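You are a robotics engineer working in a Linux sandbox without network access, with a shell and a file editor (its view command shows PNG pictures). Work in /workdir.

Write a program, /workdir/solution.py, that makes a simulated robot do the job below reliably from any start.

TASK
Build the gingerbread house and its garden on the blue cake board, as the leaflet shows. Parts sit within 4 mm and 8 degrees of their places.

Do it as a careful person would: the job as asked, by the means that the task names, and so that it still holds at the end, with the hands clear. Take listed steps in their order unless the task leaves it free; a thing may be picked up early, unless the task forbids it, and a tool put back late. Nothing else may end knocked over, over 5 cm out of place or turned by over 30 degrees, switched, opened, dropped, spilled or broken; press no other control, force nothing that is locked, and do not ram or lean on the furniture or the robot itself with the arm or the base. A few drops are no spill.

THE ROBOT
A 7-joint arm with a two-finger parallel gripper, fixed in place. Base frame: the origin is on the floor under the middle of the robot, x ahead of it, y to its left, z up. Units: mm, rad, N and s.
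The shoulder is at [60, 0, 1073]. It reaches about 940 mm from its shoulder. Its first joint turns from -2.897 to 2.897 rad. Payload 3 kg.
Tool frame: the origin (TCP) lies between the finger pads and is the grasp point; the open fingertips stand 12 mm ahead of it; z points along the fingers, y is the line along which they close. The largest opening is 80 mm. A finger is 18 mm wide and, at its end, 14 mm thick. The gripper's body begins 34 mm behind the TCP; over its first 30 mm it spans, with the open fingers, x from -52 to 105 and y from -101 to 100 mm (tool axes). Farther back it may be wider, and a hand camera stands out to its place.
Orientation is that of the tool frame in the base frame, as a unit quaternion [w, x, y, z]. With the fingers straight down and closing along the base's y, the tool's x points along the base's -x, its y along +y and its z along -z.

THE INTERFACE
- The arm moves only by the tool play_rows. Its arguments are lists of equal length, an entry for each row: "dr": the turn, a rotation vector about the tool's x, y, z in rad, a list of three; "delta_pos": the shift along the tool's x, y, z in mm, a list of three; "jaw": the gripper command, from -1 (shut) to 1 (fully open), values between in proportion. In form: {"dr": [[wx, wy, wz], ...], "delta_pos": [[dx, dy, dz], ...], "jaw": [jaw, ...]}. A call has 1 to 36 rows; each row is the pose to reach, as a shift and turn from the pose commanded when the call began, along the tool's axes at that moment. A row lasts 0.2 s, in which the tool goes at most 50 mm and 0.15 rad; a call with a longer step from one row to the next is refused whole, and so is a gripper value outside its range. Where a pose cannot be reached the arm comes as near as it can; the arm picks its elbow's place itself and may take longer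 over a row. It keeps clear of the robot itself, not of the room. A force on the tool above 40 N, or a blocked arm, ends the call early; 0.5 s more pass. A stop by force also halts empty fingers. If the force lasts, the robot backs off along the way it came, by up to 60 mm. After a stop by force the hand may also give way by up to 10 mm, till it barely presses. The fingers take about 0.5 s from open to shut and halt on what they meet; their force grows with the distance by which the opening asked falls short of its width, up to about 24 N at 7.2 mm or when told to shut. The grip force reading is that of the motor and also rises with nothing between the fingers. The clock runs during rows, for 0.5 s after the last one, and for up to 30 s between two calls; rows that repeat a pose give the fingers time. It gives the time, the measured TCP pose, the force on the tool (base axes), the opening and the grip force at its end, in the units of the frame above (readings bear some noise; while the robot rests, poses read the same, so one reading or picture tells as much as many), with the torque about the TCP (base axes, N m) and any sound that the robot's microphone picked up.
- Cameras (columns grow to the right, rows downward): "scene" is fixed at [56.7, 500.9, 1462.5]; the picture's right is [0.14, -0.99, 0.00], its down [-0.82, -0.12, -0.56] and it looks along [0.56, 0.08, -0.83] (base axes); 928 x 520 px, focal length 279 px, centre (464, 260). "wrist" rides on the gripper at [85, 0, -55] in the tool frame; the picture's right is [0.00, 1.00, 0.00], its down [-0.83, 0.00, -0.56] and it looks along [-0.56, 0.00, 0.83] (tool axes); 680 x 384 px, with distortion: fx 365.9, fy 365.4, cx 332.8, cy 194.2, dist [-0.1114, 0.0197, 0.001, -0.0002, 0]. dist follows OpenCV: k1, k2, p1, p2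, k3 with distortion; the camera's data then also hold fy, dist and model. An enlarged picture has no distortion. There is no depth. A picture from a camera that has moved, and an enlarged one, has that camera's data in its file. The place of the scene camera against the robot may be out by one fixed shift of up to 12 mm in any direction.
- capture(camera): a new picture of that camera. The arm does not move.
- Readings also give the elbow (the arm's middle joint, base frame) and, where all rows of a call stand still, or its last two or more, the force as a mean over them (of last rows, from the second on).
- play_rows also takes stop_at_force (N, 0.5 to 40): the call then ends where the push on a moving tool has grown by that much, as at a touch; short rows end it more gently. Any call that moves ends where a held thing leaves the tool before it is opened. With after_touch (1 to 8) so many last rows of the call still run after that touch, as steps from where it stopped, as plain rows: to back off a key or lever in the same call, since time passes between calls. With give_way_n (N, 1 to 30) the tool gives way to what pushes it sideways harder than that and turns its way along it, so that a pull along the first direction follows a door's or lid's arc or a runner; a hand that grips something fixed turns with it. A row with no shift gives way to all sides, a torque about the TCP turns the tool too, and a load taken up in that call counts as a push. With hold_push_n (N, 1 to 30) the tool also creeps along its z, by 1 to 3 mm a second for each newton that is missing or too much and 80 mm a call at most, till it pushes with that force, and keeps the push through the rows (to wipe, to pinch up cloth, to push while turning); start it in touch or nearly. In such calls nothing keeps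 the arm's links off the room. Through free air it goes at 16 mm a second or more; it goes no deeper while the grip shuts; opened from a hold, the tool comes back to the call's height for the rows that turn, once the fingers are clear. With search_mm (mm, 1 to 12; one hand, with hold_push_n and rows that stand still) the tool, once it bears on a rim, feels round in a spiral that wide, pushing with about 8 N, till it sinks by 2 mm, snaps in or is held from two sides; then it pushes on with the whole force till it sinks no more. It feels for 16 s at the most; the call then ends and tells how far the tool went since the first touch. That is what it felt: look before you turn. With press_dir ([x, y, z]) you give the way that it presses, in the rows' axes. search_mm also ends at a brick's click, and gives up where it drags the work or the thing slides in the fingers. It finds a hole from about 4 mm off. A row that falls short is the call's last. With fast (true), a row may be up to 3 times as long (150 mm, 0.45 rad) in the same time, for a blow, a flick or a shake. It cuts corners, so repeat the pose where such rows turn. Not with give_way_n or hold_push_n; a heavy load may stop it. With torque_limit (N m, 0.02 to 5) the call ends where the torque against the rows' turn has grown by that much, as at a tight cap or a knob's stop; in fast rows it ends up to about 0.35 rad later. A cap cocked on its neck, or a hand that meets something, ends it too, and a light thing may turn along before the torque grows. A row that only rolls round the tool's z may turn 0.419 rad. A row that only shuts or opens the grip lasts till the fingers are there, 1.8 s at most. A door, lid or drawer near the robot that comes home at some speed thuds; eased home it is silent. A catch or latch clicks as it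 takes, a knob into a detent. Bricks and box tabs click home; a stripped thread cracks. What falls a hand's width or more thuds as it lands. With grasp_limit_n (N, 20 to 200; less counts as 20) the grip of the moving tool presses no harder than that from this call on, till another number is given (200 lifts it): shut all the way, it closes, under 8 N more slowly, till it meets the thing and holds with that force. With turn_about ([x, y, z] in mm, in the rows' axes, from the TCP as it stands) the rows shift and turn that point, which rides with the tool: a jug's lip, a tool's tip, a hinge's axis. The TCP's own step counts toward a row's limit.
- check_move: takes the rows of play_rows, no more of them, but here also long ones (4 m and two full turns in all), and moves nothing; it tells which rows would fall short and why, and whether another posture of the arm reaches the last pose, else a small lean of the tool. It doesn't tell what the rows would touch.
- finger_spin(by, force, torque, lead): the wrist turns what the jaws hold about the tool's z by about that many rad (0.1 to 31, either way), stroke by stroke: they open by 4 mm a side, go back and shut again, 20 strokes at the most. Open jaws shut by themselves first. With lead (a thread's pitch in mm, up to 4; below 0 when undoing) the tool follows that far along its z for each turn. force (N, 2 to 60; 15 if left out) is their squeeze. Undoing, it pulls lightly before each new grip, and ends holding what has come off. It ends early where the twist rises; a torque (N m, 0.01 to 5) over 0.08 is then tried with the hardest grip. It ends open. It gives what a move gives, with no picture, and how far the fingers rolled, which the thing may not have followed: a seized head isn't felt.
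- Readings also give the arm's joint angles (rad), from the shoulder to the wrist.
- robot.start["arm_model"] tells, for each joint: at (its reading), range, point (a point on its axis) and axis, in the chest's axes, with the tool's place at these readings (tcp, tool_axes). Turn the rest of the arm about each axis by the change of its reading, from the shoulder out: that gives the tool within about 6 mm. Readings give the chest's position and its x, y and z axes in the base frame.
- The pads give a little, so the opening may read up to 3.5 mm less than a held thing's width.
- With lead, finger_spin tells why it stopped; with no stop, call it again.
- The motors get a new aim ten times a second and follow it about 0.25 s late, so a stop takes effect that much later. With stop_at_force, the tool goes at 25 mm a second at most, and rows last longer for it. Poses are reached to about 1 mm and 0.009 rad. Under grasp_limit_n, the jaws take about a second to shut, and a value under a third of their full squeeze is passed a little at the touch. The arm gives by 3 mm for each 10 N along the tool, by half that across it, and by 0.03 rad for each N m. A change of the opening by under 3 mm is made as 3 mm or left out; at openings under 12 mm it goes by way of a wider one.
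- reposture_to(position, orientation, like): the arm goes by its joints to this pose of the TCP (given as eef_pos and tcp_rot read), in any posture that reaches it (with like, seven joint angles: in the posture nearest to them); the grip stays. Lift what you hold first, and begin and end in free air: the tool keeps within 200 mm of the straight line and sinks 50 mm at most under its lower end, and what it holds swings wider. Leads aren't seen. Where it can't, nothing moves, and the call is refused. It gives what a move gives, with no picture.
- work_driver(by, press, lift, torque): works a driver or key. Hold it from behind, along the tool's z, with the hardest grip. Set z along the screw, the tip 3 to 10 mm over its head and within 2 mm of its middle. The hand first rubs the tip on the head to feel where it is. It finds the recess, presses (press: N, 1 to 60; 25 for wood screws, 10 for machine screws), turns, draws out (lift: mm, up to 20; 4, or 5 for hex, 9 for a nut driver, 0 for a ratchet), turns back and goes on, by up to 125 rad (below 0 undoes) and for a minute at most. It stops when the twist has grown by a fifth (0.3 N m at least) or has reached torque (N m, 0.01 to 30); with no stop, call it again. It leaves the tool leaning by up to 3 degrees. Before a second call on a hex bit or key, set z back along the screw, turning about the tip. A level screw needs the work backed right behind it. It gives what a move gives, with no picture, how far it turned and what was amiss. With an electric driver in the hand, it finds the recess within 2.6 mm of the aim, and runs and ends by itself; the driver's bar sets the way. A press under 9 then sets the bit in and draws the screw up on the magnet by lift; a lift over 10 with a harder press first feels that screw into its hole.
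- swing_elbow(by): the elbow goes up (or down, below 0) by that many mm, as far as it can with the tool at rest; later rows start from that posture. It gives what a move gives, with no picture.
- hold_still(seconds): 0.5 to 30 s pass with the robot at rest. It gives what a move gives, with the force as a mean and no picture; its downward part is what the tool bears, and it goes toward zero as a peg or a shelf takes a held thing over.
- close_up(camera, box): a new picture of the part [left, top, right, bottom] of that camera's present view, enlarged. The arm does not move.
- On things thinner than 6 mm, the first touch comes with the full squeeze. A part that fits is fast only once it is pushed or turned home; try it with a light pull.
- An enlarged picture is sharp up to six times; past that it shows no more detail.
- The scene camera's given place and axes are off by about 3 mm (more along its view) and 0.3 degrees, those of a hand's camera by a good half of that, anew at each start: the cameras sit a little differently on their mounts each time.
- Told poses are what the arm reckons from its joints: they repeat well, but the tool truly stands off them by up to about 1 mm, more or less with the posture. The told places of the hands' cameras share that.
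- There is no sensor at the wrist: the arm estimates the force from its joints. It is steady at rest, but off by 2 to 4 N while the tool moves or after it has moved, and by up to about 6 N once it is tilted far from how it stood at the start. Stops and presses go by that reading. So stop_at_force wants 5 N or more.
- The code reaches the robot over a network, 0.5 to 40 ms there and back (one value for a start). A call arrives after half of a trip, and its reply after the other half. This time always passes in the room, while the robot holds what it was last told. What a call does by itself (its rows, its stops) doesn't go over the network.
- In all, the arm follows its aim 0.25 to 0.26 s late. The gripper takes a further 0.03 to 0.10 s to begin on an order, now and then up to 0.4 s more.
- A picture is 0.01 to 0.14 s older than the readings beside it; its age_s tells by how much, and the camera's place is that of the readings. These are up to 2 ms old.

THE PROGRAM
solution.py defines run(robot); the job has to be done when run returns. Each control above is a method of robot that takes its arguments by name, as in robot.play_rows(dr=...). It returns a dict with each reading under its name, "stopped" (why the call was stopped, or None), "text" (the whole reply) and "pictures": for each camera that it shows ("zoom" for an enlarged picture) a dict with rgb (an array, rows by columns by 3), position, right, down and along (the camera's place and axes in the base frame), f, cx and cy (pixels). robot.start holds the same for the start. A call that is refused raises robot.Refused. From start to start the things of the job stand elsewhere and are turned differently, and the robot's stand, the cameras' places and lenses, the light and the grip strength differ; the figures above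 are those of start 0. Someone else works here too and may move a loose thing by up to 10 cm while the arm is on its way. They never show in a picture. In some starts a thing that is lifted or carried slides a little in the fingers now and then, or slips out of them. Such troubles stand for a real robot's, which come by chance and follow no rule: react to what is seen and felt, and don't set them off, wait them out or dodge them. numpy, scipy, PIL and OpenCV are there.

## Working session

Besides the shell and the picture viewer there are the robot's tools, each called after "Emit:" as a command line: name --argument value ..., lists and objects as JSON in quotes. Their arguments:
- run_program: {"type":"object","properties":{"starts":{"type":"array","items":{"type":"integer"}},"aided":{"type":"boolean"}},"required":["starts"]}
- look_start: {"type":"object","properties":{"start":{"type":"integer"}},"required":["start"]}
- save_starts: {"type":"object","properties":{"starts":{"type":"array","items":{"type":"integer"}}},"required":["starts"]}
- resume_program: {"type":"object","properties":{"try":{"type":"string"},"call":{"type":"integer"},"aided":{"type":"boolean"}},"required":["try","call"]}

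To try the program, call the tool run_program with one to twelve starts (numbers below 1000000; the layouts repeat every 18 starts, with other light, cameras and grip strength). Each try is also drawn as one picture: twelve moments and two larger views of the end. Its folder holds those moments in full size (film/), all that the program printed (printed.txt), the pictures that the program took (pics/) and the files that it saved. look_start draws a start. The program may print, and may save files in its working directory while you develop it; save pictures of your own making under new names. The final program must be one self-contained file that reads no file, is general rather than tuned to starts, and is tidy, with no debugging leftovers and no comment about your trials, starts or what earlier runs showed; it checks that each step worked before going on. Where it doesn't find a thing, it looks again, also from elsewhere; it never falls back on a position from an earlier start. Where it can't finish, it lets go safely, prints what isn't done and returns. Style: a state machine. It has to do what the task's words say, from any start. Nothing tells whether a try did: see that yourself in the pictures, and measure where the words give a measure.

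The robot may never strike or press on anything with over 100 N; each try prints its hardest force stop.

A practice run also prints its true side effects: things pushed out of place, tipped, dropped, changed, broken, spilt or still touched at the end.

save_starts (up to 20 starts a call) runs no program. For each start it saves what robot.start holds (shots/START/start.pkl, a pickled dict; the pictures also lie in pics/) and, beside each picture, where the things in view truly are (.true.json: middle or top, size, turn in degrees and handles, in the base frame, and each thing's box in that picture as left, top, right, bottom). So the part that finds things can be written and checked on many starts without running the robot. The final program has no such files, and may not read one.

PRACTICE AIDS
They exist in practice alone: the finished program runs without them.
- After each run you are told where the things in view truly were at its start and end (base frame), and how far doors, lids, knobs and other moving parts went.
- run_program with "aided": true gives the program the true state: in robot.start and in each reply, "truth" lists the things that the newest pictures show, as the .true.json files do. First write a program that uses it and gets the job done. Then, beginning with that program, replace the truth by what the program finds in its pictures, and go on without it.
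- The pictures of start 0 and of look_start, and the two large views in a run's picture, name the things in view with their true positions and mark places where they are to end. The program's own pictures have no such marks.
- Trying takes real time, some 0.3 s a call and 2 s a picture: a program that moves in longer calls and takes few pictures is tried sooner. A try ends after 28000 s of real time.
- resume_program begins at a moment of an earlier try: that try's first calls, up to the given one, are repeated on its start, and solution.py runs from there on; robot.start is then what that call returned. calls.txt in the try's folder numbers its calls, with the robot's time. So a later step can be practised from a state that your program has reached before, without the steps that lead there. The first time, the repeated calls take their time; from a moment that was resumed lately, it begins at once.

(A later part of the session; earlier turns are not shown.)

```bash
cd /workdir && cat src/b_shapes.py && cat src/a_geometry.py
```

```text
# ------------------------------------------------------------------------------ the kit
# A part's origin is the middle of its foot; x runs along it and y through it.

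(WHITE, BLUE, GINGER, WOOD, DARK_GREEN, PALE_GREEN, PINK, CHOCOLATE, RED, YELLOW, PURPLE, ORANGE,
 CLOTH, CREAM, BLACK, STEEL) = range(16)

TABLE_TOP = 740.0
BOARD_TOP = TABLE_TOP + 14
RACK_TOP = TABLE_TOP + 10
TRAY_FLOOR = TABLE_TOP + 4
EAVE, RIDGE = (66.5, 53.1), (0, 105)    # the ends of a gable's slope

# Places on the board; x runs along the house's front and y to its back.
HOUSE_Y, DOOR_Y = 40.5, -21.2
TREES = [(-107.5, -24.9), (107.5, -24.9)]
GUMDROPS = [(-46.2, -52.1), (0, -56.1), (46.2, -52.1)]
FENCES = [(-78.4, -92.25), (78.4, -92.25)]
STICKS = [(-24.1, -92.2), (24.1, -92.2)]


def board_shape():
    chamfer, solids = (2, 2), [block(-145, 145, -115, 115, -14, 0, BLUE)]
    solids += socket(0, HOUSE_Y, 55.6, 45.6, 6, 12.5, chamfer, WHITE)
    solids += socket(0, HOUSE_Y, 41.9, 31.9, 6, 12.5, chamfer, WHITE)
    solids += socket(0, DOOR_Y, 15.8, 4.0, 6, 9.4, chamfer, WHITE)
    for x, y in TREES:
        solids += [rail(x - 9.3, x + 9.3, y0, y0 + 6, 10.5, chamfer, WHITE) for y0 in (y - 32.7, y + 26.7)]
        solids += [rail(x0, x0 + 6, y0, y0 + 21.9, 10.5, chamfer, WHITE)
                   for x0 in (x - 9.35, x + 3.35) for y0 in (y - 26.6, y + 4.7)]
    for x, y in FENCES:
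        solids += socket(x, y, 30.8, 3.85, 6, 9.4, chamfer, WHITE)
    for x, y in STICKS:
        solids += collar(x, y, 6.5, 11.4, 15.3, (1.5, 2), WHITE)
    for x, y in GUMDROPS:
        solids += collar(x, y, 11.1, 14.8, 6.8, (1.25, 1.5), WHITE)
    return Shape(solids)


def gable_shape():
    hook = [(66.7, 43.9), (76.8, 56.5), (71.7, 60), EAVE]
    outlines = [symmetric([(54.75, 0), (54.75, 41)]), symmetric([(54.75, 41), hook[0], EAVE, RIDGE]),
                hook, mirrored(hook)]
    strokes = [[(-52.75, 58.3), (0, 99.85), (52.75, 58.3)], arc(0, 74.8, 9, 0, 2 * np.pi, 12),
               *window(-35, 35.7, 8, 10), *window(35, 35.7, 8, 10)]
    return Shape([slab(outline, -3.5, 3.5, GINGER) for outline in outlines], piping(strokes, 3.85))


def wall_shape():
    return Shape([block(-37, 37, -3.5, 3.5, 0, 58, GINGER)], piping(window(0, 31.5, 13, 10), 3.7))


def door_shape():
    outline = [(-14.7, 0), (14.7, 0)] + arc(0, 32.15, 14.7, 0, np.pi, 8)
    strokes = [arc(0, 31.8, 11.1, 0, np.pi, 6), [(0, 10), (0, 35)]]
    return Shape([slab(outline, -3.5, 3.5, CHOCOLATE)], piping(strokes, 3.5))


def roof_shape():
    """A roof panel, lying flat; its x points to the eave."""
    solids = [block(-41.35, 41.35, -60, 60, 0, 6.1, GINGER), block(-4.2, 20.8, -13.6, 13.6, 6.1, 24.8, GINGER),
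              block(-6.2, 23, -15.15, 15.15, 24.8, 25.9, WHITE)]
    rows = [[(x + 7 * abs(np.sin(np.pi * k / 4)), 4 * k - 56, 6.95) for k in range(29)]
            for x in np.arange(-33.9, 30, 15)]
    return Shape(solids, [(a, b, Z) for row in rows for a, b in zip(row, row[1:])])


def chimney_shape():
    leg = [(0, 15), (20.8, 0), (20.8, 16.3), (13.75, 21.6), (0, 21.6)]
    solids = [slab(outline, -12.8, 12.8, RED)
              for outline in (leg, mirrored(leg), symmetric([(13.75, 21.6), (13.75, 43)]))]
    return Shape(solids + [block(-15, 15, -13.9, 13.9, 43, 45.3, WHITE)],
                 piping([[(-11, z), (11, z)] for z in (27, 34)], 13))


def tree_shape(whole, halves, material):
    """A slotted tree, from the outlines of its whole tiers and of the right halves of its slit ones."""
    outlines = [symmetric(half) for half in whole] + halves + [mirrored(half) for half in halves]
    strokes = [[(side * 7.2, z), (side * x, z - 3)] for side in (-1, 1)
               for x, z in ((22, 16.6), (18, 33.5), (14, 53))]
    return Shape([slab(outline, -3, 3, material) for outline in outlines], piping(strokes, 2.8))


def dark_tree_shape():
    return tree_shape([[(26, 0), (26, 10.8), (16.75, 28.3)], [(21.7, 28.3), (19, 34.1)]],
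                      [[(3.7, 34.1), (19, 34.1), (12, 48.5), (3.7, 48.5)],
                       [(3.7, 48.5), (16.75, 48.5), (9.35, 70), (3.7, 70)]], DARK_GREEN)


def pale_tree_shape():
    return tree_shape([[(18.4, 36), (12, 48.5)], [(16.75, 48.5), (9.35, 70), (2.2, 78)]],
                      [[(3.7, 0), (26, 0), (26, 10.8), (16.75, 28.3), (3.7, 28.3)],
                       [(3.7, 28.3), (21.7, 28.3), (18.4, 36), (3.7, 36)]], PALE_GREEN)


def gumdrop_shape(material):
    return Shape(lathed([(10, 0), (10, 13), (8.3, 17.8), (4.5, 21.1)], material))


def fence_shape():
    half = 29.85 / 4
    pickets = half * np.array([-3, -1, 1, 3])
    solids = [slab([(x - half, 0), (x + half, 0), (x + half, 30.4), (x, 34.8), (x - half, 30.4)], -3.5, 3.5, PINK)
              for x in pickets]
    return Shape(solids, piping([[(-27, 20.5), (27, 20.5)]] + [[(x, 9), (x, 29)] for x in pickets], 4))


def stick_shape():
    return Shape(lathed([(6, 0), (6, 56)], WHITE))


# The rack's slots, from the door's: for each kind of part their half length, half width and places.
RACK_SLOTS = {
    'gable': (57, 5.1, [(-68, 212), (-108, 265)]),
    'wall': (39.1, 5.1, [(-32, 159), (-144, 159)]),
    'door': (17, 5.1, [(0, 0)]),
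    'dark tree': (27.9, 4.7, [(-78, 53), (-168, 53)]),
    'pale tree': (27.9, 4.7, [(-78, 106), (-168, 106)]),
    'fence': (32, 5.1, [(-78, 0), (-168, 0)]),
    'candy stick': (7.1, 7.1, [(0, 53), (0, 106)]),
}


def rack_shape():
    solids = [block(-212.65, 36.55, -24.85, 294.4, -10, 0, WOOD)]
    for half_x, half_y, places in RACK_SLOTS.values():
        for x, y in places:
            solids += (collar(x, y, half_x, 12.1, 12.1, (1.5, 2), WOOD, 12) if half_x == half_y
                       else socket(x, y, half_x, half_y, 5, 10.6, (1.5, 2), WOOD))
    return Shape(solids)


def tray_shape():
    rim = [(0, 0), (2, 0), (8, 9.5), (6.5, 12), (3, 12), (0, 4)]
    mitres = [[(x * (105.5 + out), y * (149.5 + out), z) for out, z in rim]
              for x, y in ((1, 1), (-1, 1), (-1, -1), (1, -1), (1, 1))]
    return Shape([block(-106, 106, -150, 150, 0, 4, CREAM)]
                 + [Solid(a, b, STEEL) for a, b in zip(mitres, mitres[1:])])


def leaflet_shape():
    """The sheet leans back from its foot; the blue plan is printed in its lower right corner."""
    lean = turned(X, -rad(29))

    def sheet(x0, x1, z0, z1, y, material):
        faces = [apply(lean, [(x0, at, z0), (x1, at, z0), (x1, at, z1), (x0, at, z1)]) for at in (y, 3)]
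        return Solid(*faces, material)
    return Shape([sheet(-211, 211, 0, 303, 0, WHITE), sheet(107, 195, 11, 80, -0.1, BLUE)])


@functools.cache
def hand_shape(opening):
    """The gripper with its camera and the wrist, in the tool frame."""
    def ring(half_x, y0, y1, z):
        return [(-half_x, y0, z), (half_x, y0, z), (half_x, y1, z), (-half_x, y1, z)]

    solids = [Solid(ring(19, -101, 101, -34), ring(26, -101, 101, -70), STEEL),
              block(-31, 31, -101, 101, -110, -70, STEEL), block(-52, -28, -26, 26, -82, -46, STEEL),
              block(-46, 46, -88, 46, -152, -100, STEEL), block(-62, 62, -62, 62, -290, -152, STEEL),
              slab([(95, -50), (111, -69), (91, -84), (77, -64)], -13, 13, BLACK),
              slab([(30, -88), (80, -66), (88, -80), (30, -102)], -6, 6, BLACK)]
    for side in (-1, 1):
        y = side * (opening / 2 + np.array([0, 10, 14.5, 6, 15, 26]))
        solids += [Solid(ring(9, y[0], y[1], 12), ring(9, y[0], y[1], -6), BLACK),
                   Solid(ring(9, y[1], y[2], 12), ring(9, y[1], y[2], -6), STEEL),
                   Solid(ring(9, y[3], y[2], -6), ring(10.5, y[4], y[5], -24), STEEL),
                   Solid(ring(10.5, y[4], y[5], -24), ring(10.5, y[4], y[5], -34), STEEL)]
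    return Shape(solids)

"""Builds the gingerbread house and its garden on the cake board, in the leaflet's order.

Every thing is known by its shape, and found by fitting that shape to the pictures of
the hand's camera. Lengths are in mm and angles in rad; a pose is a 4 x 4 matrix.
"""
import functools
import heapq
import itertools
from dataclasses import dataclass, replace

import cv2
import numpy as np
from scipy.spatial.distance import cdist
from scipy.spatial.transform import Rotation

# ---------------------------------------------------------------------------- geometry

X, Y, Z = np.eye(3)
rad = np.radians


def pose(position=(0, 0, 0), turn=(0, 0, 0)):
    """The pose with this position and this rotation vector or matrix."""
    T = np.eye(4)
    turn = np.asarray(turn, float)
    T[:3, :3] = turn if turn.ndim == 2 else Rotation.from_rotvec(turn).as_matrix()
    T[:3, 3] = position
    return T


def turned(axis, angle):
    return pose(turn=np.multiply(axis, angle))


def inverse(T):
    return pose(-T[:3, :3].T @ T[:3, 3], T[:3, :3].T)


def apply(T, points):
    return np.asarray(points, float) @ T[:3, :3].T + T[:3, 3]


def shifted(T, shift):
    """The pose T moved along the base's axes."""
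    return pose(shift) @ T


def twist(T):
    return np.r_[T[:3, 3], Rotation.from_matrix(T[:3, :3]).as_rotvec()]


def squared(T):
    """The pose T without the rounding errors that its axes have gathered."""
    return pose(*np.split(twist(T), 2))


def gap(A, B):
    """The distance and the angle between two poses."""
    step = twist(inverse(A) @ B)
    return np.linalg.norm(step[:3]), np.linalg.norm(step[3:])


def between(A, B, share):
    step = twist(inverse(A) @ B) * share
    return A @ pose(step[:3], step[3:])


def heading(vector):
    return np.arctan2(vector[1], vector[0])


def wrapped(angle):
    return (angle + np.pi) % (2 * np.pi) - np.pi


def unit(vectors):
    return vectors / np.maximum(np.linalg.norm(vectors, axis=-1, keepdims=True), 1e-9)


class Solid:
    """A convex solid of one material, spanned by two rings with equally many corners."""

    def __init__(self, first, second, material):
        first, second = np.asarray(first, float), np.asarray(second, float)
        self.material = material
        self.corners = np.vstack([first, second])
        first_next, second_next = np.roll(first, -1, 0), np.roll(second, -1, 0)
        normals = unit(np.vstack([np.cross(second_next - first, second - first_next),
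                                  np.cross(first, first_next).sum(0),
                                  np.cross(second, second_next).sum(0)]))
        anchors = np.vstack([first, first[0], second[0]])
        normals *= np.sign(((anchors - self.corners.mean(0)) * normals).sum(1))[:, None]
        self.planes = np.c_[normals, (normals * anchors).sum(1)]
        sides, caps = normals[:-2], np.repeat(normals[-2:, None], len(first), 1)
        # An edge is its two ends and the normals of the two faces that meet in it.
        self.edges = np.vstack([np.stack([first, first_next, sides, caps[0]], 1),
                                np.stack([second, second_next, sides, caps[1]], 1),
                                np.stack([first, second, sides, np.roll(sides, 1, 0)], 1)])


def slab(outline, y0, y1, material):
    """A convex outline in x and z, drawn out along y."""
    return Solid([(x, y0, z) for x, z in outline], [(x, y1, z) for x, z in outline], material)


def block(x0, x1, y0, y1, z0, z1, material):
    return slab([(x0, z0), (x1, z0), (x1, z1), (x0, z1)], y0, y1, material)


def mirrored(outline):
    return [(-x, z) for x, z in outline]


def symmetric(half):
    """The whole outline of a right half that is given from the bottom up."""
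    return list(half) + [(-x, z) for x, z in half[::-1] if x]


def lathed(profile, material, sides=16):
    """A convex body of revolution from its (radius, z) profile."""
    angles = np.arange(sides) * 2 * np.pi / sides
    rings = [np.c_[r * np.cos(angles), r * np.sin(angles), np.full(sides, z)] for r, z in profile]
    return [Solid(a, b, material) for a, b in zip(rings, rings[1:])]


def bead(start, end, height, chamfer):
    """The cross-section of a rail: upright sides under a chamfered top."""
    inset, drop = chamfer
    return [(start, 0), (end, 0), (end, height - drop), (end - inset, height),
            (start + inset, height), (start, height - drop)]


def rail(x0, x1, y0, y1, height, chamfer, material):
    """A straight rail that runs along the longer side of its footprint."""
    if y1 - y0 > x1 - x0:
        return slab(bead(x0, x1, height, chamfer), y0, y1, material)
    section = bead(y0, y1, height, chamfer)
    return Solid([(x0, y, z) for y, z in section], [(x1, y, z) for y, z in section], material)


def socket(x, y, half_x, half_y, width, height, chamfer, material):
    """Four rails round a rectangular opening."""
    return ([rail(x - half_x, x + half_x, y0, y0 + width, height, chamfer, material)
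             for y0 in (y - half_y - width, y + half_y)]
            + [rail(x0, x0 + width, y - half_y - width, y + half_y + width, height, chamfer, material)
               for x0 in (x - half_x - width, x + half_x)])


def collar(x, y, inner, outer, height, chamfer, material, sides=16):
    """A rail bent into a ring."""
    section = bead(inner, outer, height, chamfer)
    cuts = [[(x + r * np.cos(a), y + r * np.sin(a), z) for r, z in section]
            for a in np.linspace(0, 2 * np.pi, sides + 1)]
    return [Solid(a, b, material) for a, b in zip(cuts, cuts[1:])]


def piping(strokes, half_thickness):
    """Icing lines on both faces of a flat part: the ends and the face's normal of each piece."""
    return [[(a[0], side * half_thickness, a[1]), (b[0], side * half_thickness, b[1]), side * Y]
            for side in (-1, 1) for stroke in strokes for a, b in zip(stroke, stroke[1:])]


def arc(x, z, radius, start, end, pieces):
    return [(x + radius * np.cos(a), z + radius * np.sin(a)) for a in np.linspace(start, end, pieces + 1)]


def window(x, z, half_x, half_z):
    return ([[(x - half_x, z + k * half_z), (x + half_x, z + k * half_z)] for k in (-1, 0, 1)]
            + [[(x + k * half_x, z - half_z), (x + k * half_x, z + half_z)] for k in (-1, 0, 1)])


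def along_pieces(pieces, spacing):
    """Points at about equal spacing on straight pieces: the piece and the share of its length."""
    lengths = np.linalg.norm(pieces[:, 1] - pieces[:, 0], axis=1)
    marks = np.arange(spacing / 2, lengths.sum(), spacing)
    ends = np.cumsum(lengths)
    piece = np.searchsorted(ends, marks)
    margin = np.minimum(0.5, 0.8 / lengths[piece])
    return piece, np.clip(1 - (ends[piece] - marks) / lengths[piece], margin, 1 - margin)


class Shape:
    """A union of convex solids, with the icing lines that are drawn on it."""

    def __init__(self, solids, lines=()):
        self.solids = solids
        self.planes = np.tile([0.0, 0.0, 0.0, 1e6], (len(solids), max(len(s.planes) for s in solids), 1))
        for planes, solid in zip(self.planes, solids):
            planes[:len(solid.planes)] = solid.planes
        self.centres = np.array([(s.corners.min(0) + s.corners.max(0)) / 2 for s in solids])
        self.radii = np.array([np.linalg.norm(s.corners - c, axis=1).max() for s, c in zip(solids, self.centres)])
        self.materials = np.array([s.material for s in solids])
        self.edges = np.vstack([s.edges for s in solids])
        self.lines = np.array(lines, float).reshape(-1, 3, 3)
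        self.corners = np.vstack([s.corners for s in solids])
        self.centre, self.half = (self.corners.min(0) + self.corners.max(0)) / 2, np.ptp(self.corners, axis=0) / 2
        self.radius = np.linalg.norm(self.corners - self.centre, axis=1).max()

    def wires(self):
        """Points all along the edges."""
        piece, share = along_pieces(self.edges, 3.0)
        starts, ends = self.edges[piece, 0], self.edges[piece, 1]
        points = np.vstack([self.corners, starts + share[:, None] * (ends - starts)])
        return points[np.unique(np.round(points / 1.5), axis=0, return_index=True)[1]]

    def squashed(self, frame, share):
        """The shape pressed to a share of its width along a frame's y."""
        M = frame @ np.diag([1, share, 1, 1]) @ inverse(frame)
        return Shape([Solid(*np.split(apply(M, s.corners), 2), s.material) for s in self.solids],
                     [(*apply(M, line[:2]), line[2]) for line in self.lines])

    def distance(self, points, limit):
        """How near the points come to the solids, up to the limit; below 0 is inside."""
        points = points[(np.abs(points - self.centre) < self.half + limit).all(1)]
        if not len(points):
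            return limit
        point, solid = np.nonzero(cdist(points, self.centres) < self.radii + limit)
        outside = np.einsum('ijk,ik->ij', self.planes[solid, :, :3], points[point]) - self.planes[solid, :, 3]
        return outside.max(1).min(initial=limit)

    def meet(self, origin, rays):
        """Where unit rays from one origin enter the solids: ray, distance, material, normal."""
        offsets = self.centres - origin
        ray, solid = np.nonzero((offsets ** 2).sum(1) - (rays @ offsets.T) ** 2 < self.radii ** 2)
        room = (self.planes[..., 3] - self.planes[..., :3] @ origin)[solid]
        rate = np.einsum('ijk,ik->ij', self.planes[solid, :, :3], rays[ray]) + 1e-12
        reach = room / rate
        entries = np.where(rate < 0, reach, -np.inf)
        face = entries.argmax(1)
        entry = entries[np.arange(len(face)), face]
        hit = (entry > 0) & (entry < np.where(rate > 0, reach, np.inf).min(1))
        return ray[hit], entry[hit], self.materials[solid[hit]], self.planes[solid[hit], face[hit], :3]


NOWHERE = pose((0, 0, -5000))


class Body:
    """A shape at a pose. A body that stands on a carrier goes along when that is moved."""

    def __init__(self, shape, T=NOWHERE, carrier=None):
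        self.shape = shape
        self.put(T, carrier)

    def put(self, T, carrier):
        self.carrier = carrier
        self.T = T

    @property
    def T(self):
        return self.carrier.T @ self.local if self.carrier else self.local

    @T.setter
    def T(self, T):
        self.local = inverse(self.carrier.T) @ T if self.carrier else T

    @property
    def centre(self):
        return apply(self.T, self.shape.centre)

    @property
    def found(self):
        return bool(self.T[2, 3] > 0)


def clearance(body, others, limit):
    """The narrowest gap between a body and the others, up to the limit."""
    least, centre, back = limit, body.centre, inverse(body.T)
    for other in others:
        if np.linalg.norm(other.centre - centre) < body.shape.radius + other.shape.radius + limit:
            T = back @ other.T
            least = min(least, other.shape.distance(apply(inverse(T), body.shape.corners), limit))
            if (np.abs(apply(T, other.shape.centre) - body.shape.centre)
                    < body.shape.half + np.abs(T[:3, :3]) @ other.shape.half + limit).all():
                least = min(least, body.shape.distance(apply(T, other.shape.wires), limit))
    return least


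def cast(bodies, origin, rays):
    """What each unit ray meets first: distance, index of the body, material and normal."""
    depth, owner = np.full(len(rays), np.inf), np.full(len(rays), -1)
    material, normal = np.full(len(rays), -1), np.zeros((len(rays), 3))
    for index, body in enumerate(bodies):
        offset = body.centre - origin
        near = np.flatnonzero(offset @ offset - (rays @ offset) ** 2 < body.shape.radius ** 2)
        if not len(near):
            continue
        R = body.T[:3, :3]
        ray, entry, stuff, facing = body.shape.meet(apply(inverse(body.T), origin), rays[near] @ R)
        order = np.argsort(-entry)
        order = order[entry[order] < depth[near[ray[order]]]]
        ray = near[ray[order]]
        depth[ray], owner[ray], material[ray], normal[ray] = entry[order], index, stuff[order], facing[order] @ R.T
    return depth, owner, material, normal
```

```bash
cd /workdir && cat src/e_plan.py && cat src/f_table.py
```

```text
# ------------------------------------------------------------------------------ the plan

@dataclass(eq=False)
class Grip:
    pose: np.ndarray    # of the tool in the part's frame
    width: float
    cost: float
    squash: float       # to what share of its width the pads press the part
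    span: float         # what the open jaws have to take in
    tipped: np.ndarray  # how the closing jaws tip the part, where the hand leans to reach it


@dataclass
class Kind:
    shape: Shape
    symmetry: int       # in how many turns about its z it looks the same
    grips: list
    squeeze: float      # by how much the jaws are asked to shut under its width
    face: tuple = (0, 1, 0)     # the side from which it is seen best
    rock: float = 0.003         # how far it may rock from pad to pad
    drops: tuple = (0,)         # how far over its seat it may be let go
    brittle: bool = False


def grips(width, yaws, spots, tilts, cost=0.0, squash=1.0):
    """Grips with the middle of the pads at spots of a part, tilted by so many degrees."""
    return [Grip(pose(spot) @ pointing(yaw, rad(tilt)) @ inverse(PADS), width, cost + (tilt / 35) ** 2, squash,
                 width, np.eye(4)) for yaw, spot, tilt in itertools.product(yaws, spots, tilts)]


def leaning(upright, degrees, pivot):
    """Grips by the faces that reach farther: the hand leans, and the part tips about a height as the jaws shut."""
    return [replace(grip, cost=grip.cost + 2.5 + degrees / 8,
                    span=grip.width + 2 * rad(degrees) * (grip.pose[2, 3] - pivot + 12),
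                    tipped=pose(Z * pivot, X * side * rad(degrees)) @ pose(Z * -pivot))
            for grip in upright for side in (-1, 1)]


BY_FACES, BY_EDGES, ALL_ROUND = (0, np.pi), (-np.pi / 2, np.pi / 2), np.arange(16) * np.pi / 8
SLIGHT, STEEP = (0, -12, 12, -24, 24), (0, -12, 12, -22, 22, -30, 30, -37, 37, -45, 45)


def gable():
    by_peak = grips(7, BY_FACES, [(0, 0, 84)], SLIGHT, squash=0.9)
    by_eave = grips(7, BY_FACES, [(-45, 0, 56), (45, 0, 56)], STEEP, 6, 0.9)
    return Kind(gable_shape(), 2, by_peak + leaning(by_peak, 7, 4.5) + leaning(by_peak, 12, 4.5) + by_eave, 4.2)


def roof():
    def by_knob(height, tilts):
        return grips(28, BY_FACES, [(8.3, 0, height)], tilts, squash=0.945)

    holds = (by_knob(18, (0,)) + by_knob(20.5, STEEP[1:]) + leaning(by_knob(24, STEEP), 6, 20)
             + leaning(by_knob(26.5, STEEP), 10, 20) + grips(27, BY_EDGES, [(8.3, 0, 20.5)], STEEP, 3.5, 0.93))
    return Kind(roof_shape(), 1, holds, 2.7, face=(0, 0, 1))


def gumdrop(material):
    holds = grips(19.5, ALL_ROUND, [(0, 0, 15.5)], STEEP) + grips(19.5, ALL_ROUND, [(0, 0, 18)], STEEP, 0.7)
    return Kind(gumdrop_shape(material), 16, holds, 4.2, face=(0, 0, 0), drops=(0, 2, 4))


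def tree(shape):
    """Trees are too thin to be pinched by their faces, so they hang by the tips of a tier."""
    return Kind(shape, 2, grips(33.5, BY_EDGES, [(0, 0, 51)], STEEP), 2.5, rock=0.03)


KINDS = {
    'gable': gable(),
    'wall': Kind(wall_shape(), 2, grips(7, BY_FACES, [(0, 0, 42)], SLIGHT, squash=0.9), 4.2),
    'door': Kind(door_shape(), 2, grips(29.5, BY_EDGES, [(0, 0, 28)], STEEP)
                 + grips(29.5, BY_EDGES, [(0, -4, 33), (0, 4, 33)], STEEP, 1), 3.3),
    'roof': roof(),
    'chimney': Kind(chimney_shape(), 2, grips(26, BY_FACES, [(0, 0, 32)], STEEP), 2.0),
    'dark tree': tree(dark_tree_shape()),
    'pale tree': tree(pale_tree_shape()),
    'orange gumdrop': gumdrop(ORANGE),
    'purple gumdrop': gumdrop(PURPLE),
    'yellow gumdrop': gumdrop(YELLOW),
    'fence': Kind(fence_shape(), 2, grips(60, BY_EDGES, [(0, 0, 23), (0, 0, 27)], SLIGHT), 0.7, drops=(1,), brittle=True),
    'candy stick': Kind(stick_shape(), 16, grips(12, ALL_ROUND, [(0, 0, 42)], SLIGHT), 3.2, face=(0, 0, 0)),
}


class Part(Body):
    def __init__(self, name, T=NOWHERE, carrier=None):
        self.name, self.kind = name, KINDS[name]
        super().__init__(self.kind.shape, T, carrier)


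@dataclass
class Gate:
    """A stretch of the way into a seat on which a part may catch, as heights over the seat."""
    top: float
    passed: float
    swivel: float = 0.0     # the part goes through it turned by this much, to be narrower


@dataclass(eq=False)
class Seat:
    """A part's place on a base, and the way from which it comes in, in its own frame."""
    name: str
    base: Body
    pose: np.ndarray
    gates: list
    rim: bool = True        # whether the last gate is a socket with a level rim
    way: tuple = (0, 0, 1)
    mate: 'Seat' = None     # the seat of the part that it slots into
    part: Part = None
    tries: int = 0

    @property
    def T(self):
        if self.mate:
            return self.base.T @ pose((*self.mate.part.local[:2, 3], 0), self.pose[:3, :3])
        return self.base.T @ self.pose

    def has(self, part):
        """Whether the part sits here, well within what the leaflet allows."""
        kind, local = part.kind, inverse(self.T) @ part.T
        spin = 0 if kind.symmetry > 2 else wrapped(heading(local[:3, 0]) * kind.symmetry) / kind.symmetry
        return (part.name == self.name and np.linalg.norm(part.centre - apply(self.T, kind.shape.centre)) < 3.2
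                and np.hypot(np.arccos(min(local[2, 2], 1)), spin) < rad(5.5))


def leaflet_steps(board):
    def seat(name, place, *gates, yaw=0.0, z=0.0, **more):
        return Seat(name, board, pose((*place, z), Z * yaw), list(gates), **more)

    across, sides = np.pi / 2, (-1, 1)
    pitch = np.arctan2(RIDGE[1] - EAVE[1], EAVE[0])
    on_slope = pose((EAVE[0], 0, EAVE[1]), Y * pitch) @ pose((-42.7, 0, 0))
    dark_trees = [seat('dark tree', place, Gate(10.5, 4.5), yaw=across) for place in TREES]
    return [
        [seat('gable', (0, HOUSE_Y + side * 42.1), Gate(12.5, 3.5)) for side in sides],
        [seat('wall', (side * 51.75, HOUSE_Y), Gate(82, 52, rad(30)), Gate(12.5, 4.5), yaw=across) for side in sides],
        [seat('door', (0, DOOR_Y), Gate(9.5, 4.5))],
        [Seat('roof', board, pose(Y * HOUSE_Y, Z * yaw) @ on_slope, [Gate(10, 2.5)], rim=False, way=(-0.15, 0, 1))
         for yaw in (0, np.pi)],
        [seat('chimney', (0, HOUSE_Y), Gate(10, 2.5), z=99.3, rim=False)],
        dark_trees,
        [seat('pale tree', place, Gate(70, 65), Gate(35, 30), Gate(10.5, 4.5), rim=False, mate=mate)
         for place, mate in zip(TREES, dark_trees)],
        [seat(colour + ' gumdrop', place, Gate(7, 2.5), rim=False)
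         for colour, place in zip(('orange', 'purple', 'yellow'), GUMDROPS)],
        [seat('fence', place, Gate(9.5, 4.5)) for place in FENCES],
        [seat('candy stick', place, Gate(15.5, 6)) for place in STICKS],
    ]


@dataclass
class Plan:
    part: Part
    seat: Seat
    grip: Grip
    turn: float         # of the part on its seat, one of those in which it looks the same
    drop: float
    pick_opening: float = 0.0
    place_opening: float = 0.0

    @property
    def depth(self):
        """How far the fingertips reach down past the part's top."""
        return apply(self.part.T, self.part.shape.corners)[:, 2].max() - self.pick()[2, 3] + 15

    @property
    def way(self):
        return self.seat.T[:3, :3] @ self.seat.way

    @property
    def seated(self):
        return self.seat.T @ turned(Z, self.turn)

    def pick(self, height=0.0):
        return shifted(self.part.T @ self.grip.tipped @ self.grip.pose, Z * height)

    def over(self, height=0.0):
        """The part's pose at a height over the place where it is let go."""
        return shifted(self.seated, self.way * (self.drop + height))

    def place(self, height=0.0):
        return self.over(height) @ self.grip.pose

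    def hidden(self, height, bodies):
        """How much of the part the others hide from the camera at a height over its seat."""
        others = [body for body in bodies if body is not self.part]
        return hidden_share(Body(self.part.shape, self.over(height)), self.place(height), others)


def room_for_hand(T, way, width, obstacles):
    """The cost of bringing the open hand to a pose along a way, and the opening that suits best."""
    best = np.inf, 0
    for play, cost in ((7, 0), (4.5, 0.4), (3, 1.2)):
        shape, least = hand_shape(round(width + 2 * play)), 8
        for height in (0, 12, 30, 60):
            if least > 1:
                least = clearance(Body(shape, shifted(T, way * height)), obstacles, least)
        if least > 1:
            best = min(best, (cost + ((8 - least) / 3.5) ** 2, width + 2 * play))
        if least == 8:
            break
    return best


def hidden_share(body, T, obstacles):
    """How much of a body the obstacles hide from the camera when the tool is at T."""
    origin = (T @ CAMERA)[:3, 3]
    sight = apply(body.T, body.shape.wires[::4]) - origin
    return np.mean(cast(obstacles, origin, unit(sight))[0] < np.linalg.norm(sight, axis=1))


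def viewpoints(part, start, bodies):
    """Poses of the tool from which the camera sees a part's face, the best first."""
    others, face = [body for body in bodies if body is not part], part.T[:3, :3] @ part.kind.face

    def cost(T):
        edge_on = max(0.8 - abs((T @ CAMERA)[:3, 2] @ face), 0)
        return strain(T) + 5 * hidden_share(part, T, others) + 10 * edge_on + 0.4 * gap(start, T)[1]

    poses = [looking_at(part.centre, yaw, CAMERA_PITCH, distance) for yaw in ALL_ROUND for distance in (230, 300)]
    return sorted((T for T in poses if strain(T) < np.inf), key=cost)[:10]


def plans(parts, seats, bodies, held=None):
    """The ways to bring one of the parts to one of the seats, the best first; held is the grip, if it has one."""
    known = {}

    def remembered(function, T, *arguments):
        key = function, (np.round(T, 2) + 0).tobytes()
        if key not in known:
            known[key] = function(T, *arguments)
        return known[key]

    queue = []
    for part, seat in itertools.product(parts, seats):
        kind = part.kind
        turns = np.arange(kind.symmetry) * 2 * np.pi / kind.symmetry if part.name == seat.name else ()
        for turn, drop, grip in itertools.product(turns, kind.drops, [held] if held else kind.grips):
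            plan = Plan(part, seat, grip, turn, drop, grip.width if held else 0)
            ends = [plan.place()] if held else [plan.place(), plan.pick()]
            if max(T[2, 2] for T in ends) < -0.55:
                cost = grip.cost + drop / 3 + sum(remembered(strain, T) - 2 * np.log(-T[2, 2]) for T in ends)
                queue.append((cost + 3 * seat.tries, len(queue), plan))
    heapq.heapify(queue)
    while queue and queue[0][0] < np.inf:
        cost, index, plan = heapq.heappop(queue)
        if plan.place_opening:
            yield plan
            continue
        obstacles = [body for body in bodies if body is not plan.part]
        if plan.pick_opening:
            extra, plan.place_opening = remembered(room_for_hand, plan.place(), plan.way, plan.grip.width, obstacles)
            if extra < np.inf:
                extra += 6 * plan.hidden(plan.seat.gates[-1].top + 3, bodies)
        else:
            extra, plan.pick_opening = remembered(room_for_hand, plan.pick(), Z, plan.grip.span, obstacles)
        heapq.heappush(queue, (cost + extra, index, plan))


def route(hand, load, goal, obstacles):
    """Waypoints to the goal: up, across and down, no higher than it takes; None if there is no room."""
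    start, obstacles = hand.T, [body for body in obstacles if body is not load]
    riders = [(hand.shape, np.eye(4))] + ([(load.shape, load.local)] if load else [])

    def room(T, limit):
        return min(clearance(Body(shape, T @ local), obstacles, limit) for shape, local in riders)

    def raised(T, height, pull):
        inward = -pull * unit((T[:3, 3] - SHOULDER) * [1, 1, 0])
        return shifted(T, inward + Z * max(height - T[2, 3], 0))

    lowest = min(start[2, 3], goal[2, 3])
    ends = min(room(start, 10), room(goal, 10)) - 1.5
    for pull, rise in sorted(itertools.product((0, 70, 140), range(0, 301, 30)), key=sum):
        first, last = raised(start, lowest + rise, pull), raised(goal, lowest + rise, pull)
        legs = (first, last, 20 if rise else ends + 1), (start, first, ends), (last, goal, ends)
        if all(room(T, least + 1) > least and posture(T)[0] < FULL_STRETCH
               for A, B, least in legs for T in sweep(A, B, 18, 0.15)):
            return [first, last, goal]
    return None


# ------------------------------------------------------------------------------ the table

LOOSE_PARTS = ('roof', 'roof', 'chimney', 'orange gumdrop', 'purple gumdrop', 'yellow gumdrop')
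RESTING_LEVELS = (TABLE_TOP + 2, RACK_TOP + 2, RACK_TOP + 12)
SEEN = 0.42     # the support from which a fit is believed

# How far a body's pose may be off, as twists in its own frame.
FLAT = (8, 8, 0, 0, 0, 0.08)
SNUG = (1, 1, 0.2, 0.008, 0.003, 0.02)
SHIFTED = (4, 4, 2, 0.003, 0.003, 0.1)
FREE = (4, 4, 4, 0.1, 0.1, 0.1)


def levelled(T, height):
    return pose((*T[:2, 3], height), Z * heading(T[:3, 0]))


def lying(shape, turn, level):
    """The pose at the origin in which a shape, so turned, rests on a level."""
    return pose((0, 0, level - apply(turn, shape.corners)[:, 2].min())) @ turn


class Table:
    """What stands on the table and where, as far as the pictures have shown it."""

    def __init__(self):
        self.board, self.leaflet = Body(board_shape()), Body(leaflet_shape())
        self.rack, self.tray = Body(rack_shape()), Body(tray_shape())
        self.levels = {self.board: BOARD_TOP, self.leaflet: TABLE_TOP, self.rack: RACK_TOP, self.tray: TABLE_TOP}
        self.slots = [Seat(name, self.rack, pose((x, y, 0)), [Gate(11, 4.5)])
                      for name, (_, _, places) in RACK_SLOTS.items() for x, y in places]
        self.parts = [Part(slot.name, slot.T, self.rack) for slot in self.slots] + [Part(name) for name in LOOSE_PARTS]
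        self.bodies = [TABLE, *self.levels, *self.parts]

    def riders(self, body):
        return [part for part in self.parts if part.carrier is body]

    def others(self, body):
        return [other for other in self.bodies if other is not body]

    def under(self, point):
        """The board or the rack, if the point is over one of them."""
        bases = [self.board, self.rack]
        return [*bases, None][cast(bases, point + Z * 50, -Z[None])[1][0]]

    def free_to_lift(self, part):
        above = [other for other in self.parts if other is not part]
        return all(clearance(Body(part.shape, shifted(part.T, Z * height)), above, 1) > -2 for height in (8, 20))

    def parking(self, part):
        """Free places where a part can stand for a while: slots of the rack, or the tray's floor."""
        spots = [pose((x, y, 4), Z * yaw) for x in (-55, -30, 30, 55) for y in (-100, -70, -35, 0, 35, 70, 100)
                 for yaw in ALL_ROUND[::4] if yaw < 2 * np.pi / part.kind.symmetry]
        seats = [slot for slot in self.slots if slot.name == part.name] or [
            Seat(part.name, TABLE, inverse(TABLE.T) @ self.tray.T @ spot, [Gate(10, 2)], rim=False)
            for spot in spots if (np.abs(apply(spot, part.shape.corners)[:, :2]) < (99, 143)).all()]
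        others = [other for other in self.parts if other is not part]
        free = [seat for seat in seats if seat.T[2, 3] > 0 and clearance(Body(part.shape, seat.T), others, 13) > 12]
        return sorted(free, key=lambda seat: abs(radius(seat.T[:3, 3]) - 550))

    def locate(self, body, views, middle, within):
        """Searches the views for an upright body within a distance of a point; tells whether it is there."""
        group = [body, *self.riders(body)]
        known = [other for other in self.bodies if other not in group]
        rest, turn = pose((0, 0, self.levels.get(body, TABLE_TOP + 2))), np.pi
        if body is self.leaflet:
            rest, turn = rest @ turned(Z, bearing(middle) - np.pi / 2), 0.7
        spread = FLAT if body in self.levels else (5, 5, 2, 0, 0, 0.1)
        found = [(0, body.T)]
        for merit, body.T in search(group, [rest], views, known, middle, within, turn):
            support = fit(body, views, known, spread, np.clip(body.shape.radius / 7, 6, 20), group[1:])
            if support > SEEN:
                found.append((support * merit, body.T))
        body.T = max(found, key=lambda pair: pair[0])[1]
        return len(found) > 1

    def sightings(self, part, views, middle, within):
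        """Poses in which a part may stand or lie within a distance of a point."""
        found = []
        for angles in ((0,), (np.pi / 2, np.pi)):
            rests = [lying(part.shape, turned(X, angle), level) for angle in angles for level in RESTING_LEVELS]
            found += [T for _, T in search([part], rests, views, self.others(part), middle, within, wanted=3)]
        return found

    def identify(self, part, views, guesses):
        """Puts a part where the views bear out one of the guesses best; tells whether they bear out any.

        A pose that keeps to its guess, and one that is upright, get the benefit of the doubt."""
        found = [(SEEN, part.T)]
        for guess in guesses:
            for spread, reach, credit in ((SNUG, 3, 0.07), (SHIFTED, 7, 0.04), (FREE, 9, 0)):
                part.T = guess
                support = fit(part, views, self.bodies, spread, reach)
                found.append((support + credit - 0.06 * (part.T[2, 2] < 0.7), part.T))
        support, T = max(found, key=lambda pair: pair[0])
        part.put(T, self.under(apply(T, part.shape.centre)))
        return support > SEEN

    def follow(self, body, views, reach=4):
        """Refits the board, the rack or the tray; tells whether it is where it was taken to be."""
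        before = body.T = levelled(body.T, self.levels[body])
        spread = (reach / 2, reach / 2, 0.5, 0.001, 0.001, reach / 300)
        if fit(body, views, self.bodies, spread, reach, self.riders(body)) < SEEN:
            body.T = before
            return False
        return True

    def refit(self, part, views, spread, reach):
        """Refits a part; tells whether it is where it was taken to be."""
        before = part.T
        if fit(part, views, self.bodies, spread, reach) < SEEN:
            part.T = before
            return False
        return True

    def refit_loose(self, part, views):
        """Refits a loose part, which stands level unless it rests on a rim."""
        if not self.refit(part, views, (3, 3, 2, 0.06, 0.06, 0.08), 6):
            return False
        free = part.T
        part.T = levelled(free, min(TABLE_TOP, TRAY_FLOOR, key=lambda level: abs(level - free[2, 3])))
        distance, angle = gap(part.T, free)
        if distance > 3 or angle > 0.07 or not self.refit(part, views, (1, 1, 0.5, 0.003, 0.003, 0.04), 3):
            part.T = free
        return True

    def refit_held(self, part, squash, views, pads):
        """Refits the part in the fingers if it has clearly slid or swung between the pads."""
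        shape = part.shape.squashed(inverse(part.T) @ pads, squash)

        def attempt(slide, spread):
            body = Body(shape, shifted(part.T, -Z * slide))
            return fit(body, views, self.others(part), spread, 4, frame=pads), body.T

        as_held, _ = attempt(0, (0.05, 0.1, 0.05, 0.0005, 0.0005, 0.0005))
        swung = (0.5, 0.25, 1.5, part.kind.rock, 0.03, 0.004)
        support, T = max((attempt(slide, swung) for slide in (0, -4, 4, 8, 12)),
                         key=lambda found: found[0] - 0.004 * gap(part.T, found[1])[0])
        if support > max(as_held + 0.06, 0.6):
            part.T = T
```

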